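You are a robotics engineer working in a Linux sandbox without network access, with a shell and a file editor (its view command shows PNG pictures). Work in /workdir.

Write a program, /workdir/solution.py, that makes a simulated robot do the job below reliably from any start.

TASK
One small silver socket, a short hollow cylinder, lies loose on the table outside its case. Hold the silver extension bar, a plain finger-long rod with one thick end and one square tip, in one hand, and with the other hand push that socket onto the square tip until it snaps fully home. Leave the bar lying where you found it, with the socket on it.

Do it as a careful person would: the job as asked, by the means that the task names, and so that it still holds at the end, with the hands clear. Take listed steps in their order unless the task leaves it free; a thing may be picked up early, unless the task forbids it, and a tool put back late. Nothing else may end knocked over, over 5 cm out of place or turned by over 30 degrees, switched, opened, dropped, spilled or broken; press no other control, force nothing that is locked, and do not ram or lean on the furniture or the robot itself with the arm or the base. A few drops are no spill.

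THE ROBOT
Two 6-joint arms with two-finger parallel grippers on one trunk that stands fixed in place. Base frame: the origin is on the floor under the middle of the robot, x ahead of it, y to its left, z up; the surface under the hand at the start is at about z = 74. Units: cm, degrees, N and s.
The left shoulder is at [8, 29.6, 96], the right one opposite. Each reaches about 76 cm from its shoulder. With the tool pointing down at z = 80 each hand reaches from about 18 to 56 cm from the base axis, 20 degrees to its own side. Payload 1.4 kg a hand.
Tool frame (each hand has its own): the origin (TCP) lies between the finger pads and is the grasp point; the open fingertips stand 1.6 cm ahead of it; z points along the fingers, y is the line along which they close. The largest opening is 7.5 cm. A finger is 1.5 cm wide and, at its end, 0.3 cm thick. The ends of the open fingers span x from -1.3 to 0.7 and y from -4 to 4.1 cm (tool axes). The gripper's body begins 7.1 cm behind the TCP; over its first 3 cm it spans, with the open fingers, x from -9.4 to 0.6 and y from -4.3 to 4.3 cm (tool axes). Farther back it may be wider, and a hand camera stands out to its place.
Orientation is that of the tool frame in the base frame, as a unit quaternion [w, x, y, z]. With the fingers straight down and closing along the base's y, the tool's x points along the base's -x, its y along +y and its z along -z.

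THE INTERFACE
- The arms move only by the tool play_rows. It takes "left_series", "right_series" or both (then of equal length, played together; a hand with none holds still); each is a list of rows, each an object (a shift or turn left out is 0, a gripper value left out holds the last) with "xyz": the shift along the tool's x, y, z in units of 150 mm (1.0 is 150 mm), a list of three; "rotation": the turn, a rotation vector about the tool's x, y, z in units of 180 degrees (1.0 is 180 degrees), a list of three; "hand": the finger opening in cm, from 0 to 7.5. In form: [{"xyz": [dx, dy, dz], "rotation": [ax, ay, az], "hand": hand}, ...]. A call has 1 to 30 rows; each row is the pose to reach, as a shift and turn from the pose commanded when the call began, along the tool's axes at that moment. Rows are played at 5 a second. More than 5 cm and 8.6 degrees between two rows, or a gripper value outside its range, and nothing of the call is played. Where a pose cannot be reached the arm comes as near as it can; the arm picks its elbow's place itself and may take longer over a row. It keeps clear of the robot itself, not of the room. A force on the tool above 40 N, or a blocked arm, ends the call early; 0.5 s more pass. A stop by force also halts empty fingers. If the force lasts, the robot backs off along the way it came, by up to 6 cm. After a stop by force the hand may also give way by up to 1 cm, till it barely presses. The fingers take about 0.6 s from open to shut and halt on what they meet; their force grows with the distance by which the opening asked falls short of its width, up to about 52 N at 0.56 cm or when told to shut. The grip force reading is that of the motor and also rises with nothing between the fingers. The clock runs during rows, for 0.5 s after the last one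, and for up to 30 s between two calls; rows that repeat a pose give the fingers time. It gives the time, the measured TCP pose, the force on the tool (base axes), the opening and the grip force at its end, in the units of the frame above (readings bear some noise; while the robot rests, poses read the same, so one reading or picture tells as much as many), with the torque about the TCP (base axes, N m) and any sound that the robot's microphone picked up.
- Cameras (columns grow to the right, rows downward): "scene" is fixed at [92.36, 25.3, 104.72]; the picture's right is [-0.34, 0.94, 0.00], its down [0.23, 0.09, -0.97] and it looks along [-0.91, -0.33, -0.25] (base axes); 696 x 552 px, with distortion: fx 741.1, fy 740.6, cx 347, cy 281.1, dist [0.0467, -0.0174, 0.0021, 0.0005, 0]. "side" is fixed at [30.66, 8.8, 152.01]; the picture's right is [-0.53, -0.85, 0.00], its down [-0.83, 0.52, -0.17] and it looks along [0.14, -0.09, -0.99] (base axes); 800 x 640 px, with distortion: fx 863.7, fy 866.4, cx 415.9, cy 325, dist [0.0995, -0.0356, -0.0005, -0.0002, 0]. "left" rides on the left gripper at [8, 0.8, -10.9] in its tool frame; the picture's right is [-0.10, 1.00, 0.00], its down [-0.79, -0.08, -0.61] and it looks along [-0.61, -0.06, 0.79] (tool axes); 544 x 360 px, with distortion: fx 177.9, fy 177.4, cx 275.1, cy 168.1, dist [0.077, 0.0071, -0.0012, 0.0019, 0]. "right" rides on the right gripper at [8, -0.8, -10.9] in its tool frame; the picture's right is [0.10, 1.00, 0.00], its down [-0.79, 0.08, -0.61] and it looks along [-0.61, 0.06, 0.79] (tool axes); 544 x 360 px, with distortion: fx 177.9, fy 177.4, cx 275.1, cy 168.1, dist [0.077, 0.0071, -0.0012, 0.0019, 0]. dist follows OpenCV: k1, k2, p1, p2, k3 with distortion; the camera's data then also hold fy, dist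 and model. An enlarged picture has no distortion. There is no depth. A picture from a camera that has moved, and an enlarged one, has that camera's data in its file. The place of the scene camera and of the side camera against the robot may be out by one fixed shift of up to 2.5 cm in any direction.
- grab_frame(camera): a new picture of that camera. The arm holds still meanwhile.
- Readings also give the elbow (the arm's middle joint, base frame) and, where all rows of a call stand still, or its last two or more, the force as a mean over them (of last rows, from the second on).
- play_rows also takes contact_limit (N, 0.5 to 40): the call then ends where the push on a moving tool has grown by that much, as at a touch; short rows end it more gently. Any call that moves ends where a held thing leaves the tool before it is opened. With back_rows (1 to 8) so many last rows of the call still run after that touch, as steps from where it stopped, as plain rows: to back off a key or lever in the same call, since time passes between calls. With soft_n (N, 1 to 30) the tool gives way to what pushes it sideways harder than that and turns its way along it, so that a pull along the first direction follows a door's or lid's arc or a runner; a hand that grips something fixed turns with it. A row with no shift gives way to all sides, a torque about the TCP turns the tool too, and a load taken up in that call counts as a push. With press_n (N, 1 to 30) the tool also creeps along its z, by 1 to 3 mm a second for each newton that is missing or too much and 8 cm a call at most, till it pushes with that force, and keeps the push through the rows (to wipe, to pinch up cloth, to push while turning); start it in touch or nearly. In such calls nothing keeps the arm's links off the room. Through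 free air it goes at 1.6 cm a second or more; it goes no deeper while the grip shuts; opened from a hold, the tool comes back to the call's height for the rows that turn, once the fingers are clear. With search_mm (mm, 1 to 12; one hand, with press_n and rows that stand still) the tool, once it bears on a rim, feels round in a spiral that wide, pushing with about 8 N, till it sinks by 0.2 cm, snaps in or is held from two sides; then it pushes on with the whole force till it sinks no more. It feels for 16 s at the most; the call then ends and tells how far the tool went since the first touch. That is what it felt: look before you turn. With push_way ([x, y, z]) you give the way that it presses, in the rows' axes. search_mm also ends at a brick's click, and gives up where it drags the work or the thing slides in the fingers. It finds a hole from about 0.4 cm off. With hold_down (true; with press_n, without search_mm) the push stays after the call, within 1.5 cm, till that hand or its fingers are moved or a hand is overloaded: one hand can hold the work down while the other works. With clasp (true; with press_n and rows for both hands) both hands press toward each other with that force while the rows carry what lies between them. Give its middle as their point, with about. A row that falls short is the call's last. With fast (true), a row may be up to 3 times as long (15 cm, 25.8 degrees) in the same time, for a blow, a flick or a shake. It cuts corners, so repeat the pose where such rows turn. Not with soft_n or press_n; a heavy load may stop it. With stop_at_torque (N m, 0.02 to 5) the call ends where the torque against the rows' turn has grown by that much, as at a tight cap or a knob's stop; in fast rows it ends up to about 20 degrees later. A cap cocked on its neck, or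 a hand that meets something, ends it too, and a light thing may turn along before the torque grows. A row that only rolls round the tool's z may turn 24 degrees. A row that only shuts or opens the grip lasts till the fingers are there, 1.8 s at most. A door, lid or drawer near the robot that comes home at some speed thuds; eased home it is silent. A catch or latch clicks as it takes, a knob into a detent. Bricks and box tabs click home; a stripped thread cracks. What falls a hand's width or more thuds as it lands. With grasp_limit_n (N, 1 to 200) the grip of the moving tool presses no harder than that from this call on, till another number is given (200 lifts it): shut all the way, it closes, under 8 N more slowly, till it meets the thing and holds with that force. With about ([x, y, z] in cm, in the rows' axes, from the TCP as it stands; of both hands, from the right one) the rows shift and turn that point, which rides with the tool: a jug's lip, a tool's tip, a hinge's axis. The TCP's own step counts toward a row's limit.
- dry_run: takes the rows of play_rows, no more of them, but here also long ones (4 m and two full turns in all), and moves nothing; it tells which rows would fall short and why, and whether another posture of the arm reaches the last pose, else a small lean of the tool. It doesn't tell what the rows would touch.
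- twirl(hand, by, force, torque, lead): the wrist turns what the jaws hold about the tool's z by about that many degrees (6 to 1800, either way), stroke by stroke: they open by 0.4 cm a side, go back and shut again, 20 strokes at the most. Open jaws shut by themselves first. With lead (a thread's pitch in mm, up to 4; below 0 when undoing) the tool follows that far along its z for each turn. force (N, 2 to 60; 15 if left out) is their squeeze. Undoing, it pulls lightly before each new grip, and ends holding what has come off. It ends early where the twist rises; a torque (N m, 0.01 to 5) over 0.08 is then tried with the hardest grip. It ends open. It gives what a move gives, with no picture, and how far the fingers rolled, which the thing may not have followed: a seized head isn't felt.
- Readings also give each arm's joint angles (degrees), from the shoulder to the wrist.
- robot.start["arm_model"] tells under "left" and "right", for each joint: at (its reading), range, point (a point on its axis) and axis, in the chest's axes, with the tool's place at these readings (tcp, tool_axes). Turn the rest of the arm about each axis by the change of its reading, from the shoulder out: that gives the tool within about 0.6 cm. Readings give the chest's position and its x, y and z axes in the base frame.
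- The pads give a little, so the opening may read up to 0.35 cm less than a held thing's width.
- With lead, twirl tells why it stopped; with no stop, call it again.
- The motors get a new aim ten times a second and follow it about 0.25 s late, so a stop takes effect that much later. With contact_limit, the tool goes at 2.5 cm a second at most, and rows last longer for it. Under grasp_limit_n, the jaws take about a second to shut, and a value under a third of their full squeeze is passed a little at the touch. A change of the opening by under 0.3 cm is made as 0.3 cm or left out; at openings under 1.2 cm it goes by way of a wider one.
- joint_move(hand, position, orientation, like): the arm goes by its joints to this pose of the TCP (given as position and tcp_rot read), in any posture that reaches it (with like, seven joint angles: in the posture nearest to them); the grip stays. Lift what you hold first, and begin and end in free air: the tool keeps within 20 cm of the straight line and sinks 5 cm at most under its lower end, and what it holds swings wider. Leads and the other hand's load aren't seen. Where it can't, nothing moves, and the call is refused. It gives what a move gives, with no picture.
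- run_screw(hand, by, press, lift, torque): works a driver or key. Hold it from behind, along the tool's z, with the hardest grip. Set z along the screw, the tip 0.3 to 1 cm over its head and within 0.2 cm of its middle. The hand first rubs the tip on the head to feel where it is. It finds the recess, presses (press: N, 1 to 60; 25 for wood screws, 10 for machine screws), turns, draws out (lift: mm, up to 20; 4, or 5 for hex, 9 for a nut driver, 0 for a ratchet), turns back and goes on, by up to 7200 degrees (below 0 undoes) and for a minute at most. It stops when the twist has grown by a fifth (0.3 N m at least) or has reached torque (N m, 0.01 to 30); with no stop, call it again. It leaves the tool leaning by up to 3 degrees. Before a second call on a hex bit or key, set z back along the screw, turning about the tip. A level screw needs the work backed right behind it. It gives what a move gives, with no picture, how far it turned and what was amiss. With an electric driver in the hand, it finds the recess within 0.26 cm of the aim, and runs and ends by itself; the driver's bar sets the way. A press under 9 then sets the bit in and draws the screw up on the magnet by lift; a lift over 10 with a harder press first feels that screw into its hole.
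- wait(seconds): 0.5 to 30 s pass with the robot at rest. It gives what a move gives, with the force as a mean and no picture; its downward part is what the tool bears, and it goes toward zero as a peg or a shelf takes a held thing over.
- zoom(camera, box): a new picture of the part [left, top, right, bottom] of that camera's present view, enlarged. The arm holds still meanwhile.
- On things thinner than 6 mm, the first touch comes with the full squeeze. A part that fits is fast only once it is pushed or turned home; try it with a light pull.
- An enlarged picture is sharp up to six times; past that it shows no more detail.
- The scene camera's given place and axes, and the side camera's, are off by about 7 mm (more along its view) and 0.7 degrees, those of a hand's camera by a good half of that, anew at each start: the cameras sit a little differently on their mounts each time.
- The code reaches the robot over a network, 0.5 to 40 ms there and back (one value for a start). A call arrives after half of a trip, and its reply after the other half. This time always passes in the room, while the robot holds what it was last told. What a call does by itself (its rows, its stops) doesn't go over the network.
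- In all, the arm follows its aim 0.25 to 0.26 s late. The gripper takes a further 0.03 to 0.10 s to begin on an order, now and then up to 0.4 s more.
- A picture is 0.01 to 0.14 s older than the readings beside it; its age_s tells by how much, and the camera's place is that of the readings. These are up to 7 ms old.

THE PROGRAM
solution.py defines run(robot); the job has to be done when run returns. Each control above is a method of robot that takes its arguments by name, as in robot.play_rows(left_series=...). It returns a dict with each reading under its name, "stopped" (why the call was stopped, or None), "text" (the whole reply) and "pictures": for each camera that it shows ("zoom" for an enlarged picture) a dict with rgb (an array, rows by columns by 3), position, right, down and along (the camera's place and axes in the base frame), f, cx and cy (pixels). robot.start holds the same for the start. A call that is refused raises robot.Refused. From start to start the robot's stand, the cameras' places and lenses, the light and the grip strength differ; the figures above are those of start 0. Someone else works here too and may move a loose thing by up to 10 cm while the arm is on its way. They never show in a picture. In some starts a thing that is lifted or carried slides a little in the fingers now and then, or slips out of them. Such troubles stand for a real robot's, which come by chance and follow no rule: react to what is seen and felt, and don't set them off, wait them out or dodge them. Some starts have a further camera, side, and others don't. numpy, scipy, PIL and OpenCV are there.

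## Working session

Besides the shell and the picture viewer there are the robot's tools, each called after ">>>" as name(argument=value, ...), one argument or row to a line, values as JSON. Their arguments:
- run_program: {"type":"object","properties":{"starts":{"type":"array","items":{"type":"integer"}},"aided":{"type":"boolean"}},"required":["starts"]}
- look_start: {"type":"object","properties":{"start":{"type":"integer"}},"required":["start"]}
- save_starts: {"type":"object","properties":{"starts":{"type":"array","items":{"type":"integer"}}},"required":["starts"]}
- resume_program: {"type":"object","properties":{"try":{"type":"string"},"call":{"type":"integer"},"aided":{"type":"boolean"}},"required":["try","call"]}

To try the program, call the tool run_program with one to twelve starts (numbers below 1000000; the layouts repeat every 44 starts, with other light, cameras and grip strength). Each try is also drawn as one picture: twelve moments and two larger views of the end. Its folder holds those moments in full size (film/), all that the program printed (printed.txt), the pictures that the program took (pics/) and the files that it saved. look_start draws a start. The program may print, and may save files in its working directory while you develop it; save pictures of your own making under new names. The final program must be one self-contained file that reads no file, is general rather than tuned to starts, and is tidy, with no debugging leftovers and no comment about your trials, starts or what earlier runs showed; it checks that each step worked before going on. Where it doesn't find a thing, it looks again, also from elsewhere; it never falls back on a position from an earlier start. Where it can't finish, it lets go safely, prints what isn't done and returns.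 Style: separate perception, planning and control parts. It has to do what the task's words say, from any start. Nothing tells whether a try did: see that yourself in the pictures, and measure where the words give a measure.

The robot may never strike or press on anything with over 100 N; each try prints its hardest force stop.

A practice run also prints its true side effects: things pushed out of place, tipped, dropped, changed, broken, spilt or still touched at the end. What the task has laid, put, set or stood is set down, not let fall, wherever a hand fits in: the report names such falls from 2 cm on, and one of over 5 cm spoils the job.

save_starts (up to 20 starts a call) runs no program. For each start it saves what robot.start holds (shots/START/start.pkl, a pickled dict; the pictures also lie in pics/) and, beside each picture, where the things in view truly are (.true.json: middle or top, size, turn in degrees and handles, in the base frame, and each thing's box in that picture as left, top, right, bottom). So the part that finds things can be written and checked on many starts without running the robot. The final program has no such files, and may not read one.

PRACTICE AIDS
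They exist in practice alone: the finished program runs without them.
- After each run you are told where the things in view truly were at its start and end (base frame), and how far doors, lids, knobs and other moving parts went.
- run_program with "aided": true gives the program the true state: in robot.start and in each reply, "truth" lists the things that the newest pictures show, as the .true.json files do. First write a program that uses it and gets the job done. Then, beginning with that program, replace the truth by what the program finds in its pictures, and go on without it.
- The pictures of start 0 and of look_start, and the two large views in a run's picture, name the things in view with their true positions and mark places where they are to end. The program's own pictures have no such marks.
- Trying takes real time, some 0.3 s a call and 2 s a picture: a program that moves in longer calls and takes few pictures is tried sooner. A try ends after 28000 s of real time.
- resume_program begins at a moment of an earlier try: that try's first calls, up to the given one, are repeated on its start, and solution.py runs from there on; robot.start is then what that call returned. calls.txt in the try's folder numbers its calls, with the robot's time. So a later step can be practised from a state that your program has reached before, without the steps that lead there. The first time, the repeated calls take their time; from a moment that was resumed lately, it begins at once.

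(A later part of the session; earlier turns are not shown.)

>>> run_program(
  starts=[35,36,37,38,39,40,41,42,43,44],
  aided=true,
)

```text
start 35: the program ran to its end; ended at 236 s after 191 calls; force stops 0; side effects: none; picture: runs/032_start35/film.png
truly, at the start (base frame, cm): extension bar middle [53.0, 1.2, 74.7], turned 0.0 degrees; 10 mm socket middle [49.7, -5.0, 74.8], turned -90.0 degrees; 2.1 mm hex key middle [59.8, -19.6, 74.4], turned -170.0 degrees; wall switch toggle middle [52.3, -36.4, 75.6], turned to -26.0 degrees (shut -26.0, open 26.0); 1.3 mm hex key middle [61.8, -17.9, 75.7], turned -74.0 degrees; 2 mm hex key middle [61.7, -17.2, 75.7], turned -74.0 degrees; 1.5 mm hex key middle [61.8, -17.6, 75.7], turned -74.0 degrees; 2.2 mm hex key middle [61.6, -17.0, 75.7], turned -74.0 degrees; wall switch middle [53.7, -37.1, 75.6], turned -98.0 degrees; 2.5 mm hex key middle [61.7, -16.5, 75.7], turned -74.0 degrees; 4 mm hex key middle [60.8, -19.0, 74.2], turned 8.0 degrees; 3 mm hex key middle [61.7, -15.9, 75.7], turned -74.0 degrees; red test probe middle [54.1, -38.8, 77.3], turned 155.0 degrees; hex key holder middle [63.0, -15.3, 74.9], turned -74.0 degrees; 3.5 mm hex key middle [62.8, -17.8, 75.2], turned -74.0 degrees; 4.5 mm hex key middle [62.7, -16.6, 75.2], turned -74.0 degrees
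truly, at the end (base frame, cm): extension bar middle [53.3, 1.3, 74.8], turned 0.0 degrees; wall switch toggle middle [52.3, -36.4, 75.6], turned to -26.0 degrees (shut -26.0, open 26.0); wall switch middle [53.7, -37.1, 75.6], turned -98.0 degrees; red test probe middle [54.1, -38.8, 77.3], turned 155.0 degrees; red test lead middle [57.0, -38.7, 76.5]; black test lead middle [56.4, -38.3, 74.7]; 2.1 mm hex key middle [59.8, -19.6, 74.4], turned -170.0 degrees; spare lead with a bare end middle [60.6, -36.9, 76.7]; 4 mm hex key middle [60.8, -19.0, 74.2], turned 8.0 degrees; multimeter dial middle [63.6, 31.0, 77.9], turned to -60.0 degrees (shut -60.0, open 60.0); 1.3 mm hex key middle [61.8, -17.9, 75.7], turned -74.0 degrees; 1.5 mm hex key middle [61.8, -17.6, 75.7], turned -74.0 degrees; 2 mm hex key middle [61.7, -17.2, 75.7], turned -74.0 degrees; 2.2 mm hex key middle [61.6, -17.0, 75.7], turned -74.0 degrees; 2.5 mm hex key middle [61.7, -16.5, 75.7], turned -74.0 degrees; 3 mm hex key middle [61.7, -15.9, 75.7], turned -74.0 degrees
truly, parts that move: wall switch toggle turns from -26 (shut) to 26 (open) degrees: -26 at the start, -26 to -26 on the way, -26 at the end; multimeter dial turns from -60 (shut) to 60 (open) degrees: -60 at the start, -60 to -60 on the way, -60 at the end; socket case lid turns from 0 (shut) to 165 (open) degrees: -0 at the start, -0 to -0 on the way, -0 at the end
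fault socket at meet
Setback: injected drop
The socket is on the bar, and the bar lies where it was found.

start 36: the program ran to its end; ended at 729 s after 556 calls; force stops 0; side effects: extension bar was pushed out of place; picture: runs/032_start36/film.png
truly, at the start (base frame, cm): extension bar middle [48.0, 1.2, 74.7], turned 0.0 degrees; 10 mm socket middle [44.7, -5.0, 74.8], turned -90.0 degrees; 2.1 mm hex key middle [54.8, -19.6, 74.4], turned -170.0 degrees; 3 mm hex key middle [56.7, -15.9, 75.7], turned -74.0 degrees; 2.5 mm hex key middle [56.7, -16.5, 75.7], turned -74.0 degrees; 2.2 mm hex key middle [56.6, -17.0, 75.7], turned -74.0 degrees; 2 mm hex key middle [56.7, -17.2, 75.7], turned -74.0 degrees; 1.5 mm hex key middle [56.8, -17.6, 75.7], turned -74.0 degrees; 1.3 mm hex key middle [56.8, -17.9, 75.7], turned -74.0 degrees; 4 mm hex key middle [55.8, -19.0, 74.2], turned 8.0 degrees; hex key holder middle [58.0, -15.3, 74.9], turned -74.0 degrees; 4.5 mm hex key middle [57.7, -16.6, 75.2], turned -74.0 degrees; 5 mm hex key middle [57.8, -15.9, 75.2], turned -74.0 degrees; 6 mm hex key middle [57.8, -15.0, 75.2], turned -74.0 degrees; 3.5 mm hex key middle [57.8, -17.8, 75.2], turned -74.0 degrees; wall switch toggle middle [47.3, -36.4, 75.6], turned to -26.0 degrees (shut -26.0, open 26.0)
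truly, at the end (base frame, cm): extension bar middle [23.9, 19.1, 74.7], turned 69.0 degrees; wall switch toggle middle [47.3, -36.4, 75.6], turned to -26.0 degrees (shut -26.0, open 26.0); 10 mm socket middle [38.4, -8.1, 74.8], turned -1.0 degrees; wall switch middle [48.7, -37.1, 75.6], turned -98.0 degrees; red test probe middle [49.1, -38.8, 77.3], turned 155.0 degrees; red test lead middle [52.0, -38.7, 76.5]; black test lead middle [51.4, -38.3, 74.7]; 2.1 mm hex key middle [54.8, -19.6, 74.4], turned -170.0 degrees; spare lead with a bare end middle [55.6, -36.9, 76.7]; multimeter dial middle [58.6, 31.0, 77.9], turned to -60.0 degrees (shut -60.0, open 60.0); 4 mm hex key middle [55.8, -19.0, 74.2], turned 8.0 degrees; 1.3 mm hex key middle [56.8, -17.9, 75.7], turned -74.0 degrees; 1.5 mm hex key middle [56.8, -17.6, 75.7], turned -74.0 degrees; 2 mm hex key middle [56.7, -17.2, 75.7], turned -74.0 degrees; 2.2 mm hex key middle [56.6, -17.0, 75.7], turned -74.0 degrees; 2.5 mm hex key middle [56.7, -16.5, 75.7], turned -74.0 degrees
truly, parts that move: wall switch toggle turns from -26 (shut) to 26 (open) degrees: -26 at the start, -26 to -26 on the way, -26 at the end; multimeter dial turns from -60 (shut) to 60 (open) degrees: -60 at the start, -60 to -60 on the way, -60 at the end
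fault bar at engage
Setback: injected drop
Setback: stopped in row 9 (left hand): the held thing left the tool
Setback: the bar was not found within reach
Setback: the bar was not found within reach
Setback: the bar was not found within reach
Setback: the bar was not found within reach
Setback: the bar was not found within reach
Setback: the bar was not found within reach
Setback: the bar was not found within reach
Setback: the bar was not found within reach
Setback: the bar was not found within reach
Setback: the bar was not found within reach
Setback: the bar was not found within reach
Setback: the bar was not found within reach
Setback: the bar was not found within reach
Setback: the bar was not found within reach
Not done: the socket is not on the bar.

start 37: the program ran to its end; ended at 448 s after 380 calls; force stops 0; side effects: none; picture: runs/032_start37/film.png
truly, at the start (base frame, cm): extension bar middle [53.0, 6.2, 74.7], turned 0.0 degrees; 10 mm socket middle [49.7, 0.0, 74.8], turned -90.0 degrees; wall switch toggle middle [52.3, -31.4, 75.6], turned to -26.0 degrees (shut -26.0, open 26.0); 2.1 mm hex key middle [59.8, -14.6, 74.4], turned -170.0 degrees; wall switch middle [53.7, -32.1, 75.6], turned -98.0 degrees; red test probe middle [54.1, -33.8, 77.3], turned 155.0 degrees; 2.2 mm hex key middle [61.6, -12.0, 75.7], turned -74.0 degrees; 2 mm hex key middle [61.7, -12.2, 75.7], turned -74.0 degrees; 1.5 mm hex key middle [61.8, -12.6, 75.7], turned -74.0 degrees; 1.3 mm hex key middle [61.8, -12.9, 75.7], turned -74.0 degrees; 2.5 mm hex key middle [61.7, -11.5, 75.7], turned -74.0 degrees; 3 mm hex key middle [61.7, -10.9, 75.7], turned -74.0 degrees; 4 mm hex key middle [60.8, -14.0, 74.2], turned 8.0 degrees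; hex key holder middle [63.0, -10.3, 74.9], turned -74.0 degrees; 4.5 mm hex key middle [62.7, -11.6, 75.2], turned -74.0 degrees; 3.5 mm hex key middle [62.8, -12.8, 75.2], turned -74.0 degrees
truly, at the end (base frame, cm): extension bar middle [53.5, 6.0, 74.8], turned 1.0 degrees; wall switch toggle middle [52.3, -31.4, 75.6], turned to -26.0 degrees (shut -26.0, open 26.0); red test probe middle [54.1, -33.8, 77.3], turned 155.0 degrees; wall switch middle [53.7, -32.1, 75.6], turned -98.0 degrees; red test lead middle [57.0, -33.7, 76.5]; black test lead middle [56.4, -33.3, 74.7]; red lead plug middle [55.6, -37.2, 74.4], turned 146.0 degrees; spare lead with a bare end middle [60.6, -31.9, 76.7]; 2.1 mm hex key middle [59.8, -14.6, 74.4], turned -170.0 degrees; black lead plug middle [61.9, -31.1, 74.4], turned 80.0 degrees; multimeter dial middle [63.6, 36.0, 77.9], turned to -60.0 degrees (shut -60.0, open 60.0); 4 mm hex key middle [60.8, -14.0, 74.2], turned 8.0 degrees; 1.3 mm hex key middle [61.8, -12.9, 75.7], turned -74.0 degrees; 1.5 mm hex key middle [61.8, -12.6, 75.7], turned -74.0 degrees; 10 mm socket middle [53.6, 2.1, 74.8], turned 0.0 degrees; black test probe middle [64.6, -30.2, 74.7], turned 71.0 degrees
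truly, parts that move: wall switch toggle turns from -26 (shut) to 26 (open) degrees: -26 at the start, -26 to -26 on the way, -26 at the end; multimeter dial turns from -60 (shut) to 60 (open) degrees: -60 at the start, -60 to -60 on the way, -60 at the end; socket case lid turns from 0 (shut) to 165 (open) degrees: -0 at the start, -0 to -0 on the way, -0 at the end; socket case catch turns from 0 (shut) to 25 (open) degrees: -0 at the start, -0 to -0 on the way, -0 at the end
fault socket at engage
Setback: injected drop
Setback: stopped in row 4 (right hand): the held thing left the tool
Setback: the socket was not found within reach
The socket is on the bar, and the bar lies where it was found.

start 38: the program ran to its end; ended at 256 s after 202 calls; force stops 0; side effects: none; picture: runs/032_start38/film.png
truly, at the start (base frame, cm): extension bar middle [53.0, -3.8, 74.7], turned 0.0 degrees; 10 mm socket middle [49.7, -10.0, 74.8], turned -90.0 degrees; 3 mm hex key middle [61.7, -20.9, 75.7], turned -74.0 degrees; 4 mm hex key middle [60.8, -24.0, 74.2], turned 8.0 degrees; wall switch middle [53.7, -42.1, 75.6], turned -98.0 degrees; hex key holder middle [63.0, -20.3, 74.9], turned -74.0 degrees; red test probe middle [54.1, -43.8, 77.3], turned 155.0 degrees; 5 mm hex key middle [62.8, -20.9, 75.2], turned -74.0 degrees; 6 mm hex key middle [62.8, -20.0, 75.2], turned -74.0 degrees; red test lead middle [57.0, -43.7, 76.5]; black test lead middle [56.4, -43.3, 74.7]; spare lead with a bare end middle [60.6, -41.9, 76.7]; multimeter dial middle [63.6, 26.0, 77.9], turned to -60.0 degrees (shut -60.0, open 60.0); red lead plug middle [55.6, -47.2, 74.4], turned 146.0 degrees; black lead plug middle [61.9, -41.1, 74.4], turned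 80.0 degrees; black test probe middle [64.6, -40.2, 74.7], turned 71.0 degrees
truly, at the end (base frame, cm): extension bar middle [52.7, -4.0, 74.8], turned -2.0 degrees; wall switch toggle middle [52.3, -41.4, 75.6], turned to -26.0 degrees (shut -26.0, open 26.0); wall switch middle [53.7, -42.1, 75.6], turned -98.0 degrees; 2.1 mm hex key middle [59.8, -24.6, 74.4], turned -170.0 degrees; red test probe middle [54.1, -43.8, 77.3], turned 155.0 degrees; 10 mm socket middle [52.6, -7.9, 74.8], turned 178.0 degrees; 4 mm hex key middle [60.8, -24.0, 74.2], turned 8.0 degrees; 2.2 mm hex key middle [61.6, -22.0, 75.7], turned -74.0 degrees; red test lead middle [57.0, -43.7, 76.5]; black test lead middle [56.4, -43.3, 74.7]; 2.5 mm hex key middle [61.7, -21.5, 75.7], turned -74.0 degrees; multimeter dial middle [63.6, 26.0, 77.9], turned to -60.0 degrees (shut -60.0, open 60.0); 3 mm hex key middle [61.7, -20.9, 75.7], turned -74.0 degrees; hex key holder middle [63.0, -20.3, 74.9], turned -74.0 degrees; 3.5 mm hex key middle [62.8, -22.8, 75.2], turned -74.0 degrees; 4.5 mm hex key middle [62.7, -21.6, 75.2], turned -74.0 degrees
truly, parts that move: multimeter dial turns from -60 (shut) to 60 (open) degrees: -60 at the start, -60 to -60 on the way, -60 at the end; socket case lid turns from 0 (shut) to 165 (open) degrees: -0 at the start, -0 to -0 on the way, -0 at the end; wall switch toggle turns from -26 (shut) to 26 (open) degrees: -26 at the start, -26 to -26 on the way, -26 at the end; small ratchet square turns from 0 (shut) to 360 (open) degrees: -0 at the start, -0 to -0 on the way, -0 at the end
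fault bar after snap
Setback: stopped in row 7 (left hand): the held thing left the tool
Setback: injected drop
The socket is on the bar, and the bar lies where it was found.

start 39: the program ran to its end; ended at 505 s after 409 calls; force stops 0; side effects: none; picture: runs/032_start39/film.png
truly, at the start (base frame, cm): extension bar middle [53.0, 1.2, 74.7], turned 0.0 degrees; 10 mm socket middle [49.7, -5.0, 74.8], turned -90.0 degrees; 2.1 mm hex key middle [59.8, -19.6, 74.4], turned -170.0 degrees; 3 mm hex key middle [61.7, -15.9, 75.7], turned -74.0 degrees; 2.2 mm hex key middle [61.6, -17.0, 75.7], turned -74.0 degrees; 2.5 mm hex key middle [61.7, -16.5, 75.7], turned -74.0 degrees; 2 mm hex key middle [61.7, -17.2, 75.7], turned -74.0 degrees; 1.5 mm hex key middle [61.8, -17.6, 75.7], turned -74.0 degrees; 1.3 mm hex key middle [61.8, -17.9, 75.7], turned -74.0 degrees; 4 mm hex key middle [60.8, -19.0, 74.2], turned 8.0 degrees; hex key holder middle [63.0, -15.3, 74.9], turned -74.0 degrees; 4.5 mm hex key middle [62.7, -16.6, 75.2], turned -74.0 degrees; 5 mm hex key middle [62.8, -15.9, 75.2], turned -74.0 degrees; 6 mm hex key middle [62.8, -15.0, 75.2], turned -74.0 degrees; 3.5 mm hex key middle [62.8, -17.8, 75.2], turned -74.0 degrees; wall switch middle [53.7, -37.1, 75.6], turned -98.0 degrees
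truly, at the end (base frame, cm): extension bar middle [53.6, 0.9, 74.8], turned 180.0 degrees; wall switch toggle middle [52.3, -36.4, 75.6], turned to -26.0 degrees (shut -26.0, open 26.0); wall switch middle [53.7, -37.1, 75.6], turned -98.0 degrees; red test probe middle [54.1, -38.8, 77.3], turned 155.0 degrees; red test lead middle [57.0, -38.7, 76.5]; black test lead middle [56.4, -38.3, 74.7]; 2.1 mm hex key middle [59.8, -19.6, 74.4], turned -170.0 degrees; red lead plug middle [55.6, -42.2, 74.4], turned 146.0 degrees; spare lead with a bare end middle [60.6, -36.9, 76.7]; multimeter dial middle [63.6, 31.0, 77.9], turned to -60.0 degrees (shut -60.0, open 60.0); 4 mm hex key middle [60.8, -19.0, 74.2], turned 8.0 degrees; 1.3 mm hex key middle [61.8, -17.9, 75.7], turned -74.0 degrees; 1.5 mm hex key middle [61.8, -17.6, 75.7], turned -74.0 degrees; 2 mm hex key middle [61.7, -17.2, 75.7], turned -74.0 degrees; 2.2 mm hex key middle [61.6, -17.0, 75.7], turned -74.0 degrees; 2.5 mm hex key middle [61.7, -16.5, 75.7], turned -74.0 degrees
truly, parts that move: wall switch toggle turns from -26 (shut) to 26 (open) degrees: -26 at the start, -26 to -26 on the way, -26 at the end; multimeter dial turns from -60 (shut) to 60 (open) degrees: -60 at the start, -60 to -60 on the way, -60 at the end; socket case lid turns from 0 (shut) to 165 (open) degrees: -0 at the start, -0 to -0 on the way, -0 at the end
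fault bar on way home
Setback: stopped in row 9 (left hand): the held thing left the tool
Setback: stopped in row 6 (left hand): the held thing left the tool
Setback: stopped in row 6 (left hand): the held thing left the tool
Setback: stopped in row 9 (left hand): the held thing left the tool
Setback: injected drop
Setback: stopped in row 3 (left hand): the held thing left the tool
The socket is on the bar, and the bar lies where it was found.

start 40: the program ran to its end; ended at 276 s after 214 calls; force stops 0; side effects: none; picture: runs/032_start40/film.png
truly, at the start (base frame, cm): extension bar middle [53.0, -3.8, 74.7], turned 0.0 degrees; 10 mm socket middle [49.7, -10.0, 74.8], turned -90.0 degrees; 3 mm hex key middle [61.7, -20.9, 75.7], turned -74.0 degrees; 2.5 mm hex key middle [61.7, -21.5, 75.7], turned -74.0 degrees; 2.2 mm hex key middle [61.6, -22.0, 75.7], turned -74.0 degrees; 4 mm hex key middle [60.8, -24.0, 74.2], turned 8.0 degrees; hex key holder middle [63.0, -20.3, 74.9], turned -74.0 degrees; 4.5 mm hex key middle [62.7, -21.6, 75.2], turned -74.0 degrees; 6 mm hex key middle [62.8, -20.0, 75.2], turned -74.0 degrees; 5 mm hex key middle [62.8, -20.9, 75.2], turned -74.0 degrees; wall switch toggle middle [52.3, -41.4, 75.6], turned to -26.0 degrees (shut -26.0, open 26.0); wall switch middle [53.7, -42.1, 75.6], turned -98.0 degrees; red test probe middle [54.1, -43.8, 77.3], turned 155.0 degrees; red test lead middle [57.0, -43.7, 76.5]; black test lead middle [56.4, -43.3, 74.7]; spare lead with a bare end middle [60.6, -41.9, 76.7]
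truly, at the end (base frame, cm): extension bar middle [53.6, -3.7, 74.8], turned -175.0 degrees; wall switch toggle middle [52.3, -41.4, 75.6], turned to -26.0 degrees (shut -26.0, open 26.0); wall switch middle [53.7, -42.1, 75.6], turned -98.0 degrees; 2.1 mm hex key middle [59.8, -24.6, 74.4], turned -170.0 degrees; red test probe middle [54.1, -43.8, 77.3], turned 155.0 degrees; 10 mm socket middle [53.6, -7.6, 74.8], turned 54.0 degrees; multimeter dial middle [63.6, 26.0, 77.9], turned to -60.0 degrees (shut -60.0, open 60.0); 4 mm hex key middle [60.8, -24.0, 74.2], turned 8.0 degrees; 2 mm hex key middle [61.7, -22.2, 75.7], turned -74.0 degrees; 2.2 mm hex key middle [61.6, -22.0, 75.7], turned -74.0 degrees; 2.5 mm hex key middle [61.7, -21.5, 75.7], turned -74.0 degrees; red test lead middle [57.0, -43.7, 76.5]; 3 mm hex key middle [61.7, -20.9, 75.7], turned -74.0 degrees; black test lead middle [56.4, -43.3, 74.7]; hex key holder middle [63.0, -20.3, 74.9], turned -74.0 degrees; 3.5 mm hex key middle [62.8, -22.8, 75.2], turned -74.0 degrees
truly, parts that move: wall switch toggle turns from -26 (shut) to 26 (open) degrees: -26 at the start, -26 to -26 on the way, -26 at the end; multimeter dial turns from -60 (shut) to 60 (open) degrees: -60 at the start, -60 to -60 on the way, -60 at the end; socket case lid turns from 0 (shut) to 165 (open) degrees: -0 at the start, -0 to -0 on the way, -0 at the end; socket case catch turns from 0 (shut) to 25 (open) degrees: -0 at the start, -0 to -0 on the way, -0 at the end
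fault bar at line up
Setback: injected drop
The socket is on the bar, and the bar lies where it was found.

start 41: the program ran to its end; ended at 1978 s after 1999 calls; force stops 0; side effects: none; picture: runs/032_start41/film.png
truly, at the start (base frame, cm): extension bar middle [53.0, 1.2, 74.7], turned 0.0 degrees; 10 mm socket middle [49.7, -5.0, 74.8], turned -90.0 degrees; multimeter dial middle [63.6, 31.0, 77.9], turned to -60.0 degrees (shut -60.0, open 60.0); multimeter middle [65.0, 31.0, 75.7], turned -90.0 degrees; wall switch toggle middle [52.3, -36.4, 75.6], turned to -26.0 degrees (shut -26.0, open 26.0); 2.2 mm hex key middle [61.6, -17.0, 75.7], turned -74.0 degrees; 3 mm hex key middle [61.7, -15.9, 75.7], turned -74.0 degrees; 2.5 mm hex key middle [61.7, -16.5, 75.7], turned -74.0 degrees; 2 mm hex key middle [61.7, -17.2, 75.7], turned -74.0 degrees; 1.5 mm hex key middle [61.8, -17.6, 75.7], turned -74.0 degrees; 1.3 mm hex key middle [61.8, -17.9, 75.7], turned -74.0 degrees; 4 mm hex key middle [60.8, -19.0, 74.2], turned 8.0 degrees; hex key holder middle [63.0, -15.3, 74.9], turned -74.0 degrees; wall switch middle [53.7, -37.1, 75.6], turned -98.0 degrees; 4.5 mm hex key middle [62.7, -16.6, 75.2], turned -74.0 degrees; 5 mm hex key middle [62.8, -15.9, 75.2], turned -74.0 degrees
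truly, at the end (base frame, cm): extension bar middle [54.4, 1.0, 74.7], turned 85.0 degrees; wall switch toggle middle [52.3, -36.4, 75.6], turned to -26.0 degrees (shut -26.0, open 26.0); wall switch middle [53.7, -37.1, 75.6], turned -98.0 degrees; red test probe middle [54.1, -38.8, 77.3], turned 155.0 degrees; red test lead middle [57.0, -38.7, 76.5]; black test lead middle [56.4, -38.3, 74.7]; 2.1 mm hex key middle [59.8, -19.6, 74.4], turned -170.0 degrees; spare lead with a bare end middle [60.6, -36.9, 76.7]; 4 mm hex key middle [60.8, -19.0, 74.2], turned 8.0 degrees; multimeter dial middle [63.6, 31.0, 77.9], turned to -60.0 degrees (shut -60.0, open 60.0); 1.3 mm hex key middle [61.8, -17.9, 75.7], turned -74.0 degrees; 1.5 mm hex key middle [61.8, -17.6, 75.7], turned -74.0 degrees; 2 mm hex key middle [61.7, -17.2, 75.7], turned -74.0 degrees; 2.2 mm hex key middle [61.6, -17.0, 75.7], turned -74.0 degrees; 2.5 mm hex key middle [61.7, -16.5, 75.7], turned -74.0 degrees; 3 mm hex key middle [61.7, -15.9, 75.7], turned -74.0 degrees
truly, parts that move: multimeter dial turns from -60 (shut) to 60 (open) degrees: -60 at the start, -60 to -60 on the way, -60 at the end; wall switch toggle turns from -26 (shut) to 26 (open) degrees: -26 at the start, -26 to -26 on the way, -26 at the end; socket case lid turns from 0 (shut) to 165 (open) degrees: -0 at the start, -0 to -0 on the way, -0 at the end
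fault ('socket', (52, 0), 180)
Setback: the socket was not found within reach
Setback: the socket was not found within reach
Setback: the socket was not found within reach
Setback: the socket was not found within reach
Setback: the socket was not found within reach
Setback: the socket was not found within reach
Setback: the socket was not found within reach
Setback: the socket was not found within reach
Setback: the socket was not found within reach
Setback: the socket was not found within reach
Setback: the socket was not found within reach
Setback: the socket was not found within reach
Setback: the socket was not found within reach
Setback: the socket was not found within reach
Setback: the socket was not found within reach
Setback: the socket was not found within reach
Not done: the socket is not on the bar.

start 42: the program ran to its end; ended at 530 s after 398 calls; force stops 0; side effects: none; picture: runs/032_start42/film.png
truly, at the start (base frame, cm): extension bar middle [53.0, -3.8, 74.7], turned 0.0 degrees; 10 mm socket middle [49.7, -10.0, 74.8], turned -90.0 degrees; 2.1 mm hex key middle [59.8, -24.6, 74.4], turned -170.0 degrees; 3 mm hex key middle [61.7, -20.9, 75.7], turned -74.0 degrees; 2.5 mm hex key middle [61.7, -21.5, 75.7], turned -74.0 degrees; 2.2 mm hex key middle [61.6, -22.0, 75.7], turned -74.0 degrees; 2 mm hex key middle [61.7, -22.2, 75.7], turned -74.0 degrees; 1.5 mm hex key middle [61.8, -22.6, 75.7], turned -74.0 degrees; 1.3 mm hex key middle [61.8, -22.9, 75.7], turned -74.0 degrees; hex key holder middle [63.0, -20.3, 74.9], turned -74.0 degrees; 4 mm hex key middle [60.8, -24.0, 74.2], turned 8.0 degrees; 6 mm hex key middle [62.8, -20.0, 75.2], turned -74.0 degrees; 5 mm hex key middle [62.8, -20.9,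 75.2], turned -74.0 degrees; 4.5 mm hex key middle [62.7, -21.6, 75.2], turned -74.0 degrees; wall switch middle [53.7, -42.1, 75.6], turned -98.0 degrees; red test probe middle [54.1, -43.8, 77.3], turned 155.0 degrees
truly, at the end (base frame, cm): extension bar middle [53.5, -4.1, 74.8], turned -2.0 degrees; wall switch toggle middle [52.3, -41.4, 75.6], turned to -26.0 degrees (shut -26.0, open 26.0); wall switch middle [53.7, -42.1, 75.6], turned -98.0 degrees; 2.1 mm hex key middle [59.8, -24.6, 74.4], turned -170.0 degrees; red test probe middle [54.1, -43.8, 77.3], turned 155.0 degrees; 10 mm socket middle [53.4, -8.1, 74.8], turned 0.0 degrees; 4 mm hex key middle [60.8, -24.0, 74.2], turned 8.0 degrees; multimeter dial middle [63.6, 26.0, 77.9], turned to -60.0 degrees (shut -60.0, open 60.0); 1.3 mm hex key middle [61.8, -22.9, 75.7], turned -74.0 degrees; 2 mm hex key middle [61.7, -22.2, 75.7], turned -74.0 degrees; 1.5 mm hex key middle [61.8, -22.6, 75.7], turned -74.0 degrees; 2.2 mm hex key middle [61.6, -22.0, 75.7], turned -74.0 degrees; red test lead middle [57.0, -43.7, 76.5]; 2.5 mm hex key middle [61.7, -21.5, 75.7], turned -74.0 degrees; black test lead middle [56.4, -43.3, 74.7]; 3 mm hex key middle [61.7, -20.9, 75.7], turned -74.0 degrees
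truly, parts that move: multimeter dial turns from -60 (shut) to 60 (open) degrees: -60 at the start, -60 to -60 on the way, -60 at the end; socket case lid turns from 0 (shut) to 165 (open) degrees: -0 at the start, -0 to -0 on the way, -0 at the end; wall switch toggle turns from -26 (shut) to 26 (open) degrees: -26 at the start, -26 to -26 on the way, -26 at the end; socket case catch turns from 0 (shut) to 25 (open) degrees: -0 at the start, -0 to -0 on the way, -0 at the end
fault ('socket', (50, -6), -90)
The socket is on the bar, and the bar lies where it was found.

start 43: the program ran to its end; ended at 544 s after 415 calls; force stops 0; side effects: none; picture: runs/032_start43/film.png
truly, at the start (base frame, cm): extension bar middle [53.0, 1.2, 74.7], turned 0.0 degrees; 10 mm socket middle [49.7, -5.0, 74.8], turned -90.0 degrees; 2.1 mm hex key middle [59.8, -19.6, 74.4], turned -170.0 degrees; 2.2 mm hex key middle [61.6, -17.0, 75.7], turned -74.0 degrees; 3 mm hex key middle [61.7, -15.9, 75.7], turned -74.0 degrees; 2.5 mm hex key middle [61.7, -16.5, 75.7], turned -74.0 degrees; 2 mm hex key middle [61.7, -17.2, 75.7], turned -74.0 degrees; 1.5 mm hex key middle [61.8, -17.6, 75.7], turned -74.0 degrees; 1.3 mm hex key middle [61.8, -17.9, 75.7], turned -74.0 degrees; 4 mm hex key middle [60.8, -19.0, 74.2], turned 8.0 degrees; hex key holder middle [63.0, -15.3, 74.9], turned -74.0 degrees; wall switch middle [53.7, -37.1, 75.6], turned -98.0 degrees; multimeter dial middle [63.6, 31.0, 77.9], turned to -60.0 degrees (shut -60.0, open 60.0); 4.5 mm hex key middle [62.7, -16.6, 75.2], turned -74.0 degrees; red test probe middle [54.1, -38.8, 77.3], turned 155.0 degrees; 5 mm hex key middle [62.8, -15.9, 75.2], turned -74.0 degrees
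truly, at the end (base frame, cm): extension bar middle [58.6, 2.4, 74.8], turned 0.0 degrees; wall switch toggle middle [52.3, -36.4, 75.6], turned to -26.0 degrees (shut -26.0, open 26.0); wall switch middle [53.7, -37.1, 75.6], turned -98.0 degrees; red test probe middle [54.1, -38.8, 77.3], turned 155.0 degrees; red test lead middle [57.0, -38.7, 76.5]; black test lead middle [56.4, -38.3, 74.7]; 2.1 mm hex key middle [59.8, -19.6, 74.4], turned -170.0 degrees; spare lead with a bare end middle [60.6, -36.9, 76.7]; 4 mm hex key middle [60.8, -19.0, 74.2], turned 8.0 degrees; multimeter dial middle [63.6, 31.0, 77.9], turned to -60.0 degrees (shut -60.0, open 60.0); 1.3 mm hex key middle [61.8, -17.9, 75.7], turned -74.0 degrees; 1.5 mm hex key middle [61.8, -17.6, 75.7], turned -74.0 degrees; 2 mm hex key middle [61.7, -17.2, 75.7], turned -74.0 degrees; 2.2 mm hex key middle [61.6, -17.0, 75.7], turned -74.0 degrees; 2.5 mm hex key middle [61.7, -16.5, 75.7], turned -74.0 degrees; 3 mm hex key middle [61.7, -15.9, 75.7], turned -74.0 degrees
truly, parts that move: multimeter dial turns from -60 (shut) to 60 (open) degrees: -60 at the start, -60 to -60 on the way, -60 at the end; wall switch toggle turns from -26 (shut) to 26 (open) degrees: -26 at the start, -26 to -26 on the way, -26 at the end; socket case lid turns from 0 (shut) to 165 (open) degrees: -0 at the start, -0 to -0 on the way, -0 at the end
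fault ('bar', (58, 2), -90)
Setback: stopped in row 6 (left hand): the held thing left the tool
The socket is on the bar, and the bar lies where it was found.

start 44: the program ran to its end; ended at 2081 s after 1150 calls; force stops 0; side effects: extension bar was pushed out of place; picture: runs/032_start44/film.png
truly, at the start (base frame, cm): extension bar middle [48.0, 1.2, 74.7], turned 0.0 degrees; 10 mm socket middle [44.7, -5.0, 74.8], turned -90.0 degrees; multimeter dial middle [58.6, 31.0, 77.9], turned to -60.0 degrees (shut -60.0, open 60.0); multimeter middle [60.0, 31.0, 75.7], turned -90.0 degrees; 2.1 mm hex key middle [54.8, -19.6, 74.4], turned -170.0 degrees; 3 mm hex key middle [56.7, -15.9, 75.7], turned -74.0 degrees; 2.5 mm hex key middle [56.7, -16.5, 75.7], turned -74.0 degrees; 2.2 mm hex key middle [56.6, -17.0, 75.7], turned -74.0 degrees; 2 mm hex key middle [56.7, -17.2, 75.7], turned -74.0 degrees; 1.5 mm hex key middle [56.8, -17.6, 75.7], turned -74.0 degrees; 1.3 mm hex key middle [56.8, -17.9, 75.7], turned -74.0 degrees; hex key holder middle [58.0, -15.3, 74.9], turned -74.0 degrees; 4 mm hex key middle [55.8, -19.0, 74.2], turned 8.0 degrees; 6 mm hex key middle [57.8, -15.0, 75.2], turned -74.0 degrees; 5 mm hex key middle [57.8, -15.9, 75.2], turned -74.0 degrees; 4.5 mm hex key middle [57.7, -16.6, 75.2], turned -74.0 degrees
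truly, at the end (base frame, cm): extension bar middle [39.0, 8.9, 74.8], turned -29.0 degrees; wall switch toggle middle [47.3, -36.4, 75.6], turned to -26.0 degrees (shut -26.0, open 26.0); wall switch middle [48.7, -37.1, 75.6], turned -98.0 degrees; red test probe middle [49.1, -38.8, 77.3], turned 155.0 degrees; 10 mm socket middle [37.1, 5.5, 74.8], turned -30.0 degrees; red test lead middle [52.0, -38.7, 76.5]; black test lead middle [51.4, -38.3, 74.7]; 2.1 mm hex key middle [54.8, -19.6, 74.4], turned -170.0 degrees; spare lead with a bare end middle [55.6, -36.9, 76.7]; multimeter dial middle [58.6, 31.0, 77.9], turned to -60.0 degrees (shut -60.0, open 60.0); 4 mm hex key middle [55.8, -19.0, 74.2], turned 8.0 degrees; 1.3 mm hex key middle [56.8, -17.9, 75.7], turned -74.0 degrees; 1.5 mm hex key middle [56.8, -17.6, 75.7], turned -74.0 degrees; 2 mm hex key middle [56.7, -17.2, 75.7], turned -74.0 degrees; 2.2 mm hex key middle [56.6, -17.0, 75.7], turned -74.0 degrees; 2.5 mm hex key middle [56.7, -16.5, 75.7], turned -74.0 degrees
truly, parts that move: multimeter dial turns from -60 (shut) to 60 (open) degrees: -60 at the start, -60 to -60 on the way, -60 at the end; wall switch toggle turns from -26 (shut) to 26 (open) degrees: -26 at the start, -26 to -26 on the way, -26 at the end
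fault ('bar', (44, 8), 90)
Setback: the bar with its socket was not found within reach
Setback: the bar with its socket was not found within reach
Setback: the bar with its socket was not found within reach
Setback: the bar with its socket was not found within reach
Setback: the bar with its socket was not found within reach
Setback: the bar with its socket was not found within reach
Setback: the bar with its socket was not found within reach
Setback: the bar with its socket was not found within reach
Setback: the bar with its socket was not found within reach
Setback: the bar with its socket was not found within reach
Setback: the bar with its socket was not found within reach
Setback: the bar with its socket was not found within reach
Setback: the bar with its socket was not found within reach
Setback: the bar with its socket was not found within reach
Setback: the bar with its socket was not found within reach
Setback: the bar with its socket was not found within reach
Not done: the socket is on the bar, but the bar was not seen back in its place.
```

```bash
cd /workdir; ls; ls src dev; wc -l src/*; ls runs | tail -20
```

```text
dev
mont.py
pics
runs
shots
solution.py
src
start0
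summ.py
dev:
a1.py
a10.py
a11.py
a12.py
a13.py
a14.py
a2.py
a3.pkl
a3.py
a4.py
a5.py
a6.py
a7.py
a8.pkl
a8.py
a9.py
base.py
batch.py
build.sh
collect.py
ctl.py
e1.py
e10.py
e11.py
e12.py
e2.py
e3.py
e4.py
e5.py
e6.py
e7.py
e8.py
e9.py
faults.py
faults_now.py
fit.py
fit2.py
full.py
hooks.py
kin.py
lib.py
m.py
mk.sh
mkfaults.py
pair.py
plot.py
replay.py
res.py
t1.py
t2.py
t3.py
t4.py
t5.py
t6.py
x1.py
x2.py
x3.py
y1.py

src:
a_geometry.py
b_shapes.py
c_fit.py
d_camera.py
e_search.py
f_pair.py
g_plan.py
h_rig.py
i_job.py
  123 src/a_geometry.py
  126 src/b_shapes.py
  140 src/c_fit.py
   54 src/d_camera.py
   57 src/e_search.py
  157 src/f_pair.py
  230 src/g_plan.py
  119 src/h_rig.py
  329 src/i_job.py
 1335 total
031_start25
031_start26
031_start27
031_start28
031_start29
031_start30
031_start31
031_start32
031_start33
031_start34
032_start35
032_start36
032_start37
032_start38
032_start39
032_start40
032_start41
032_start42
032_start43
032_start44
```

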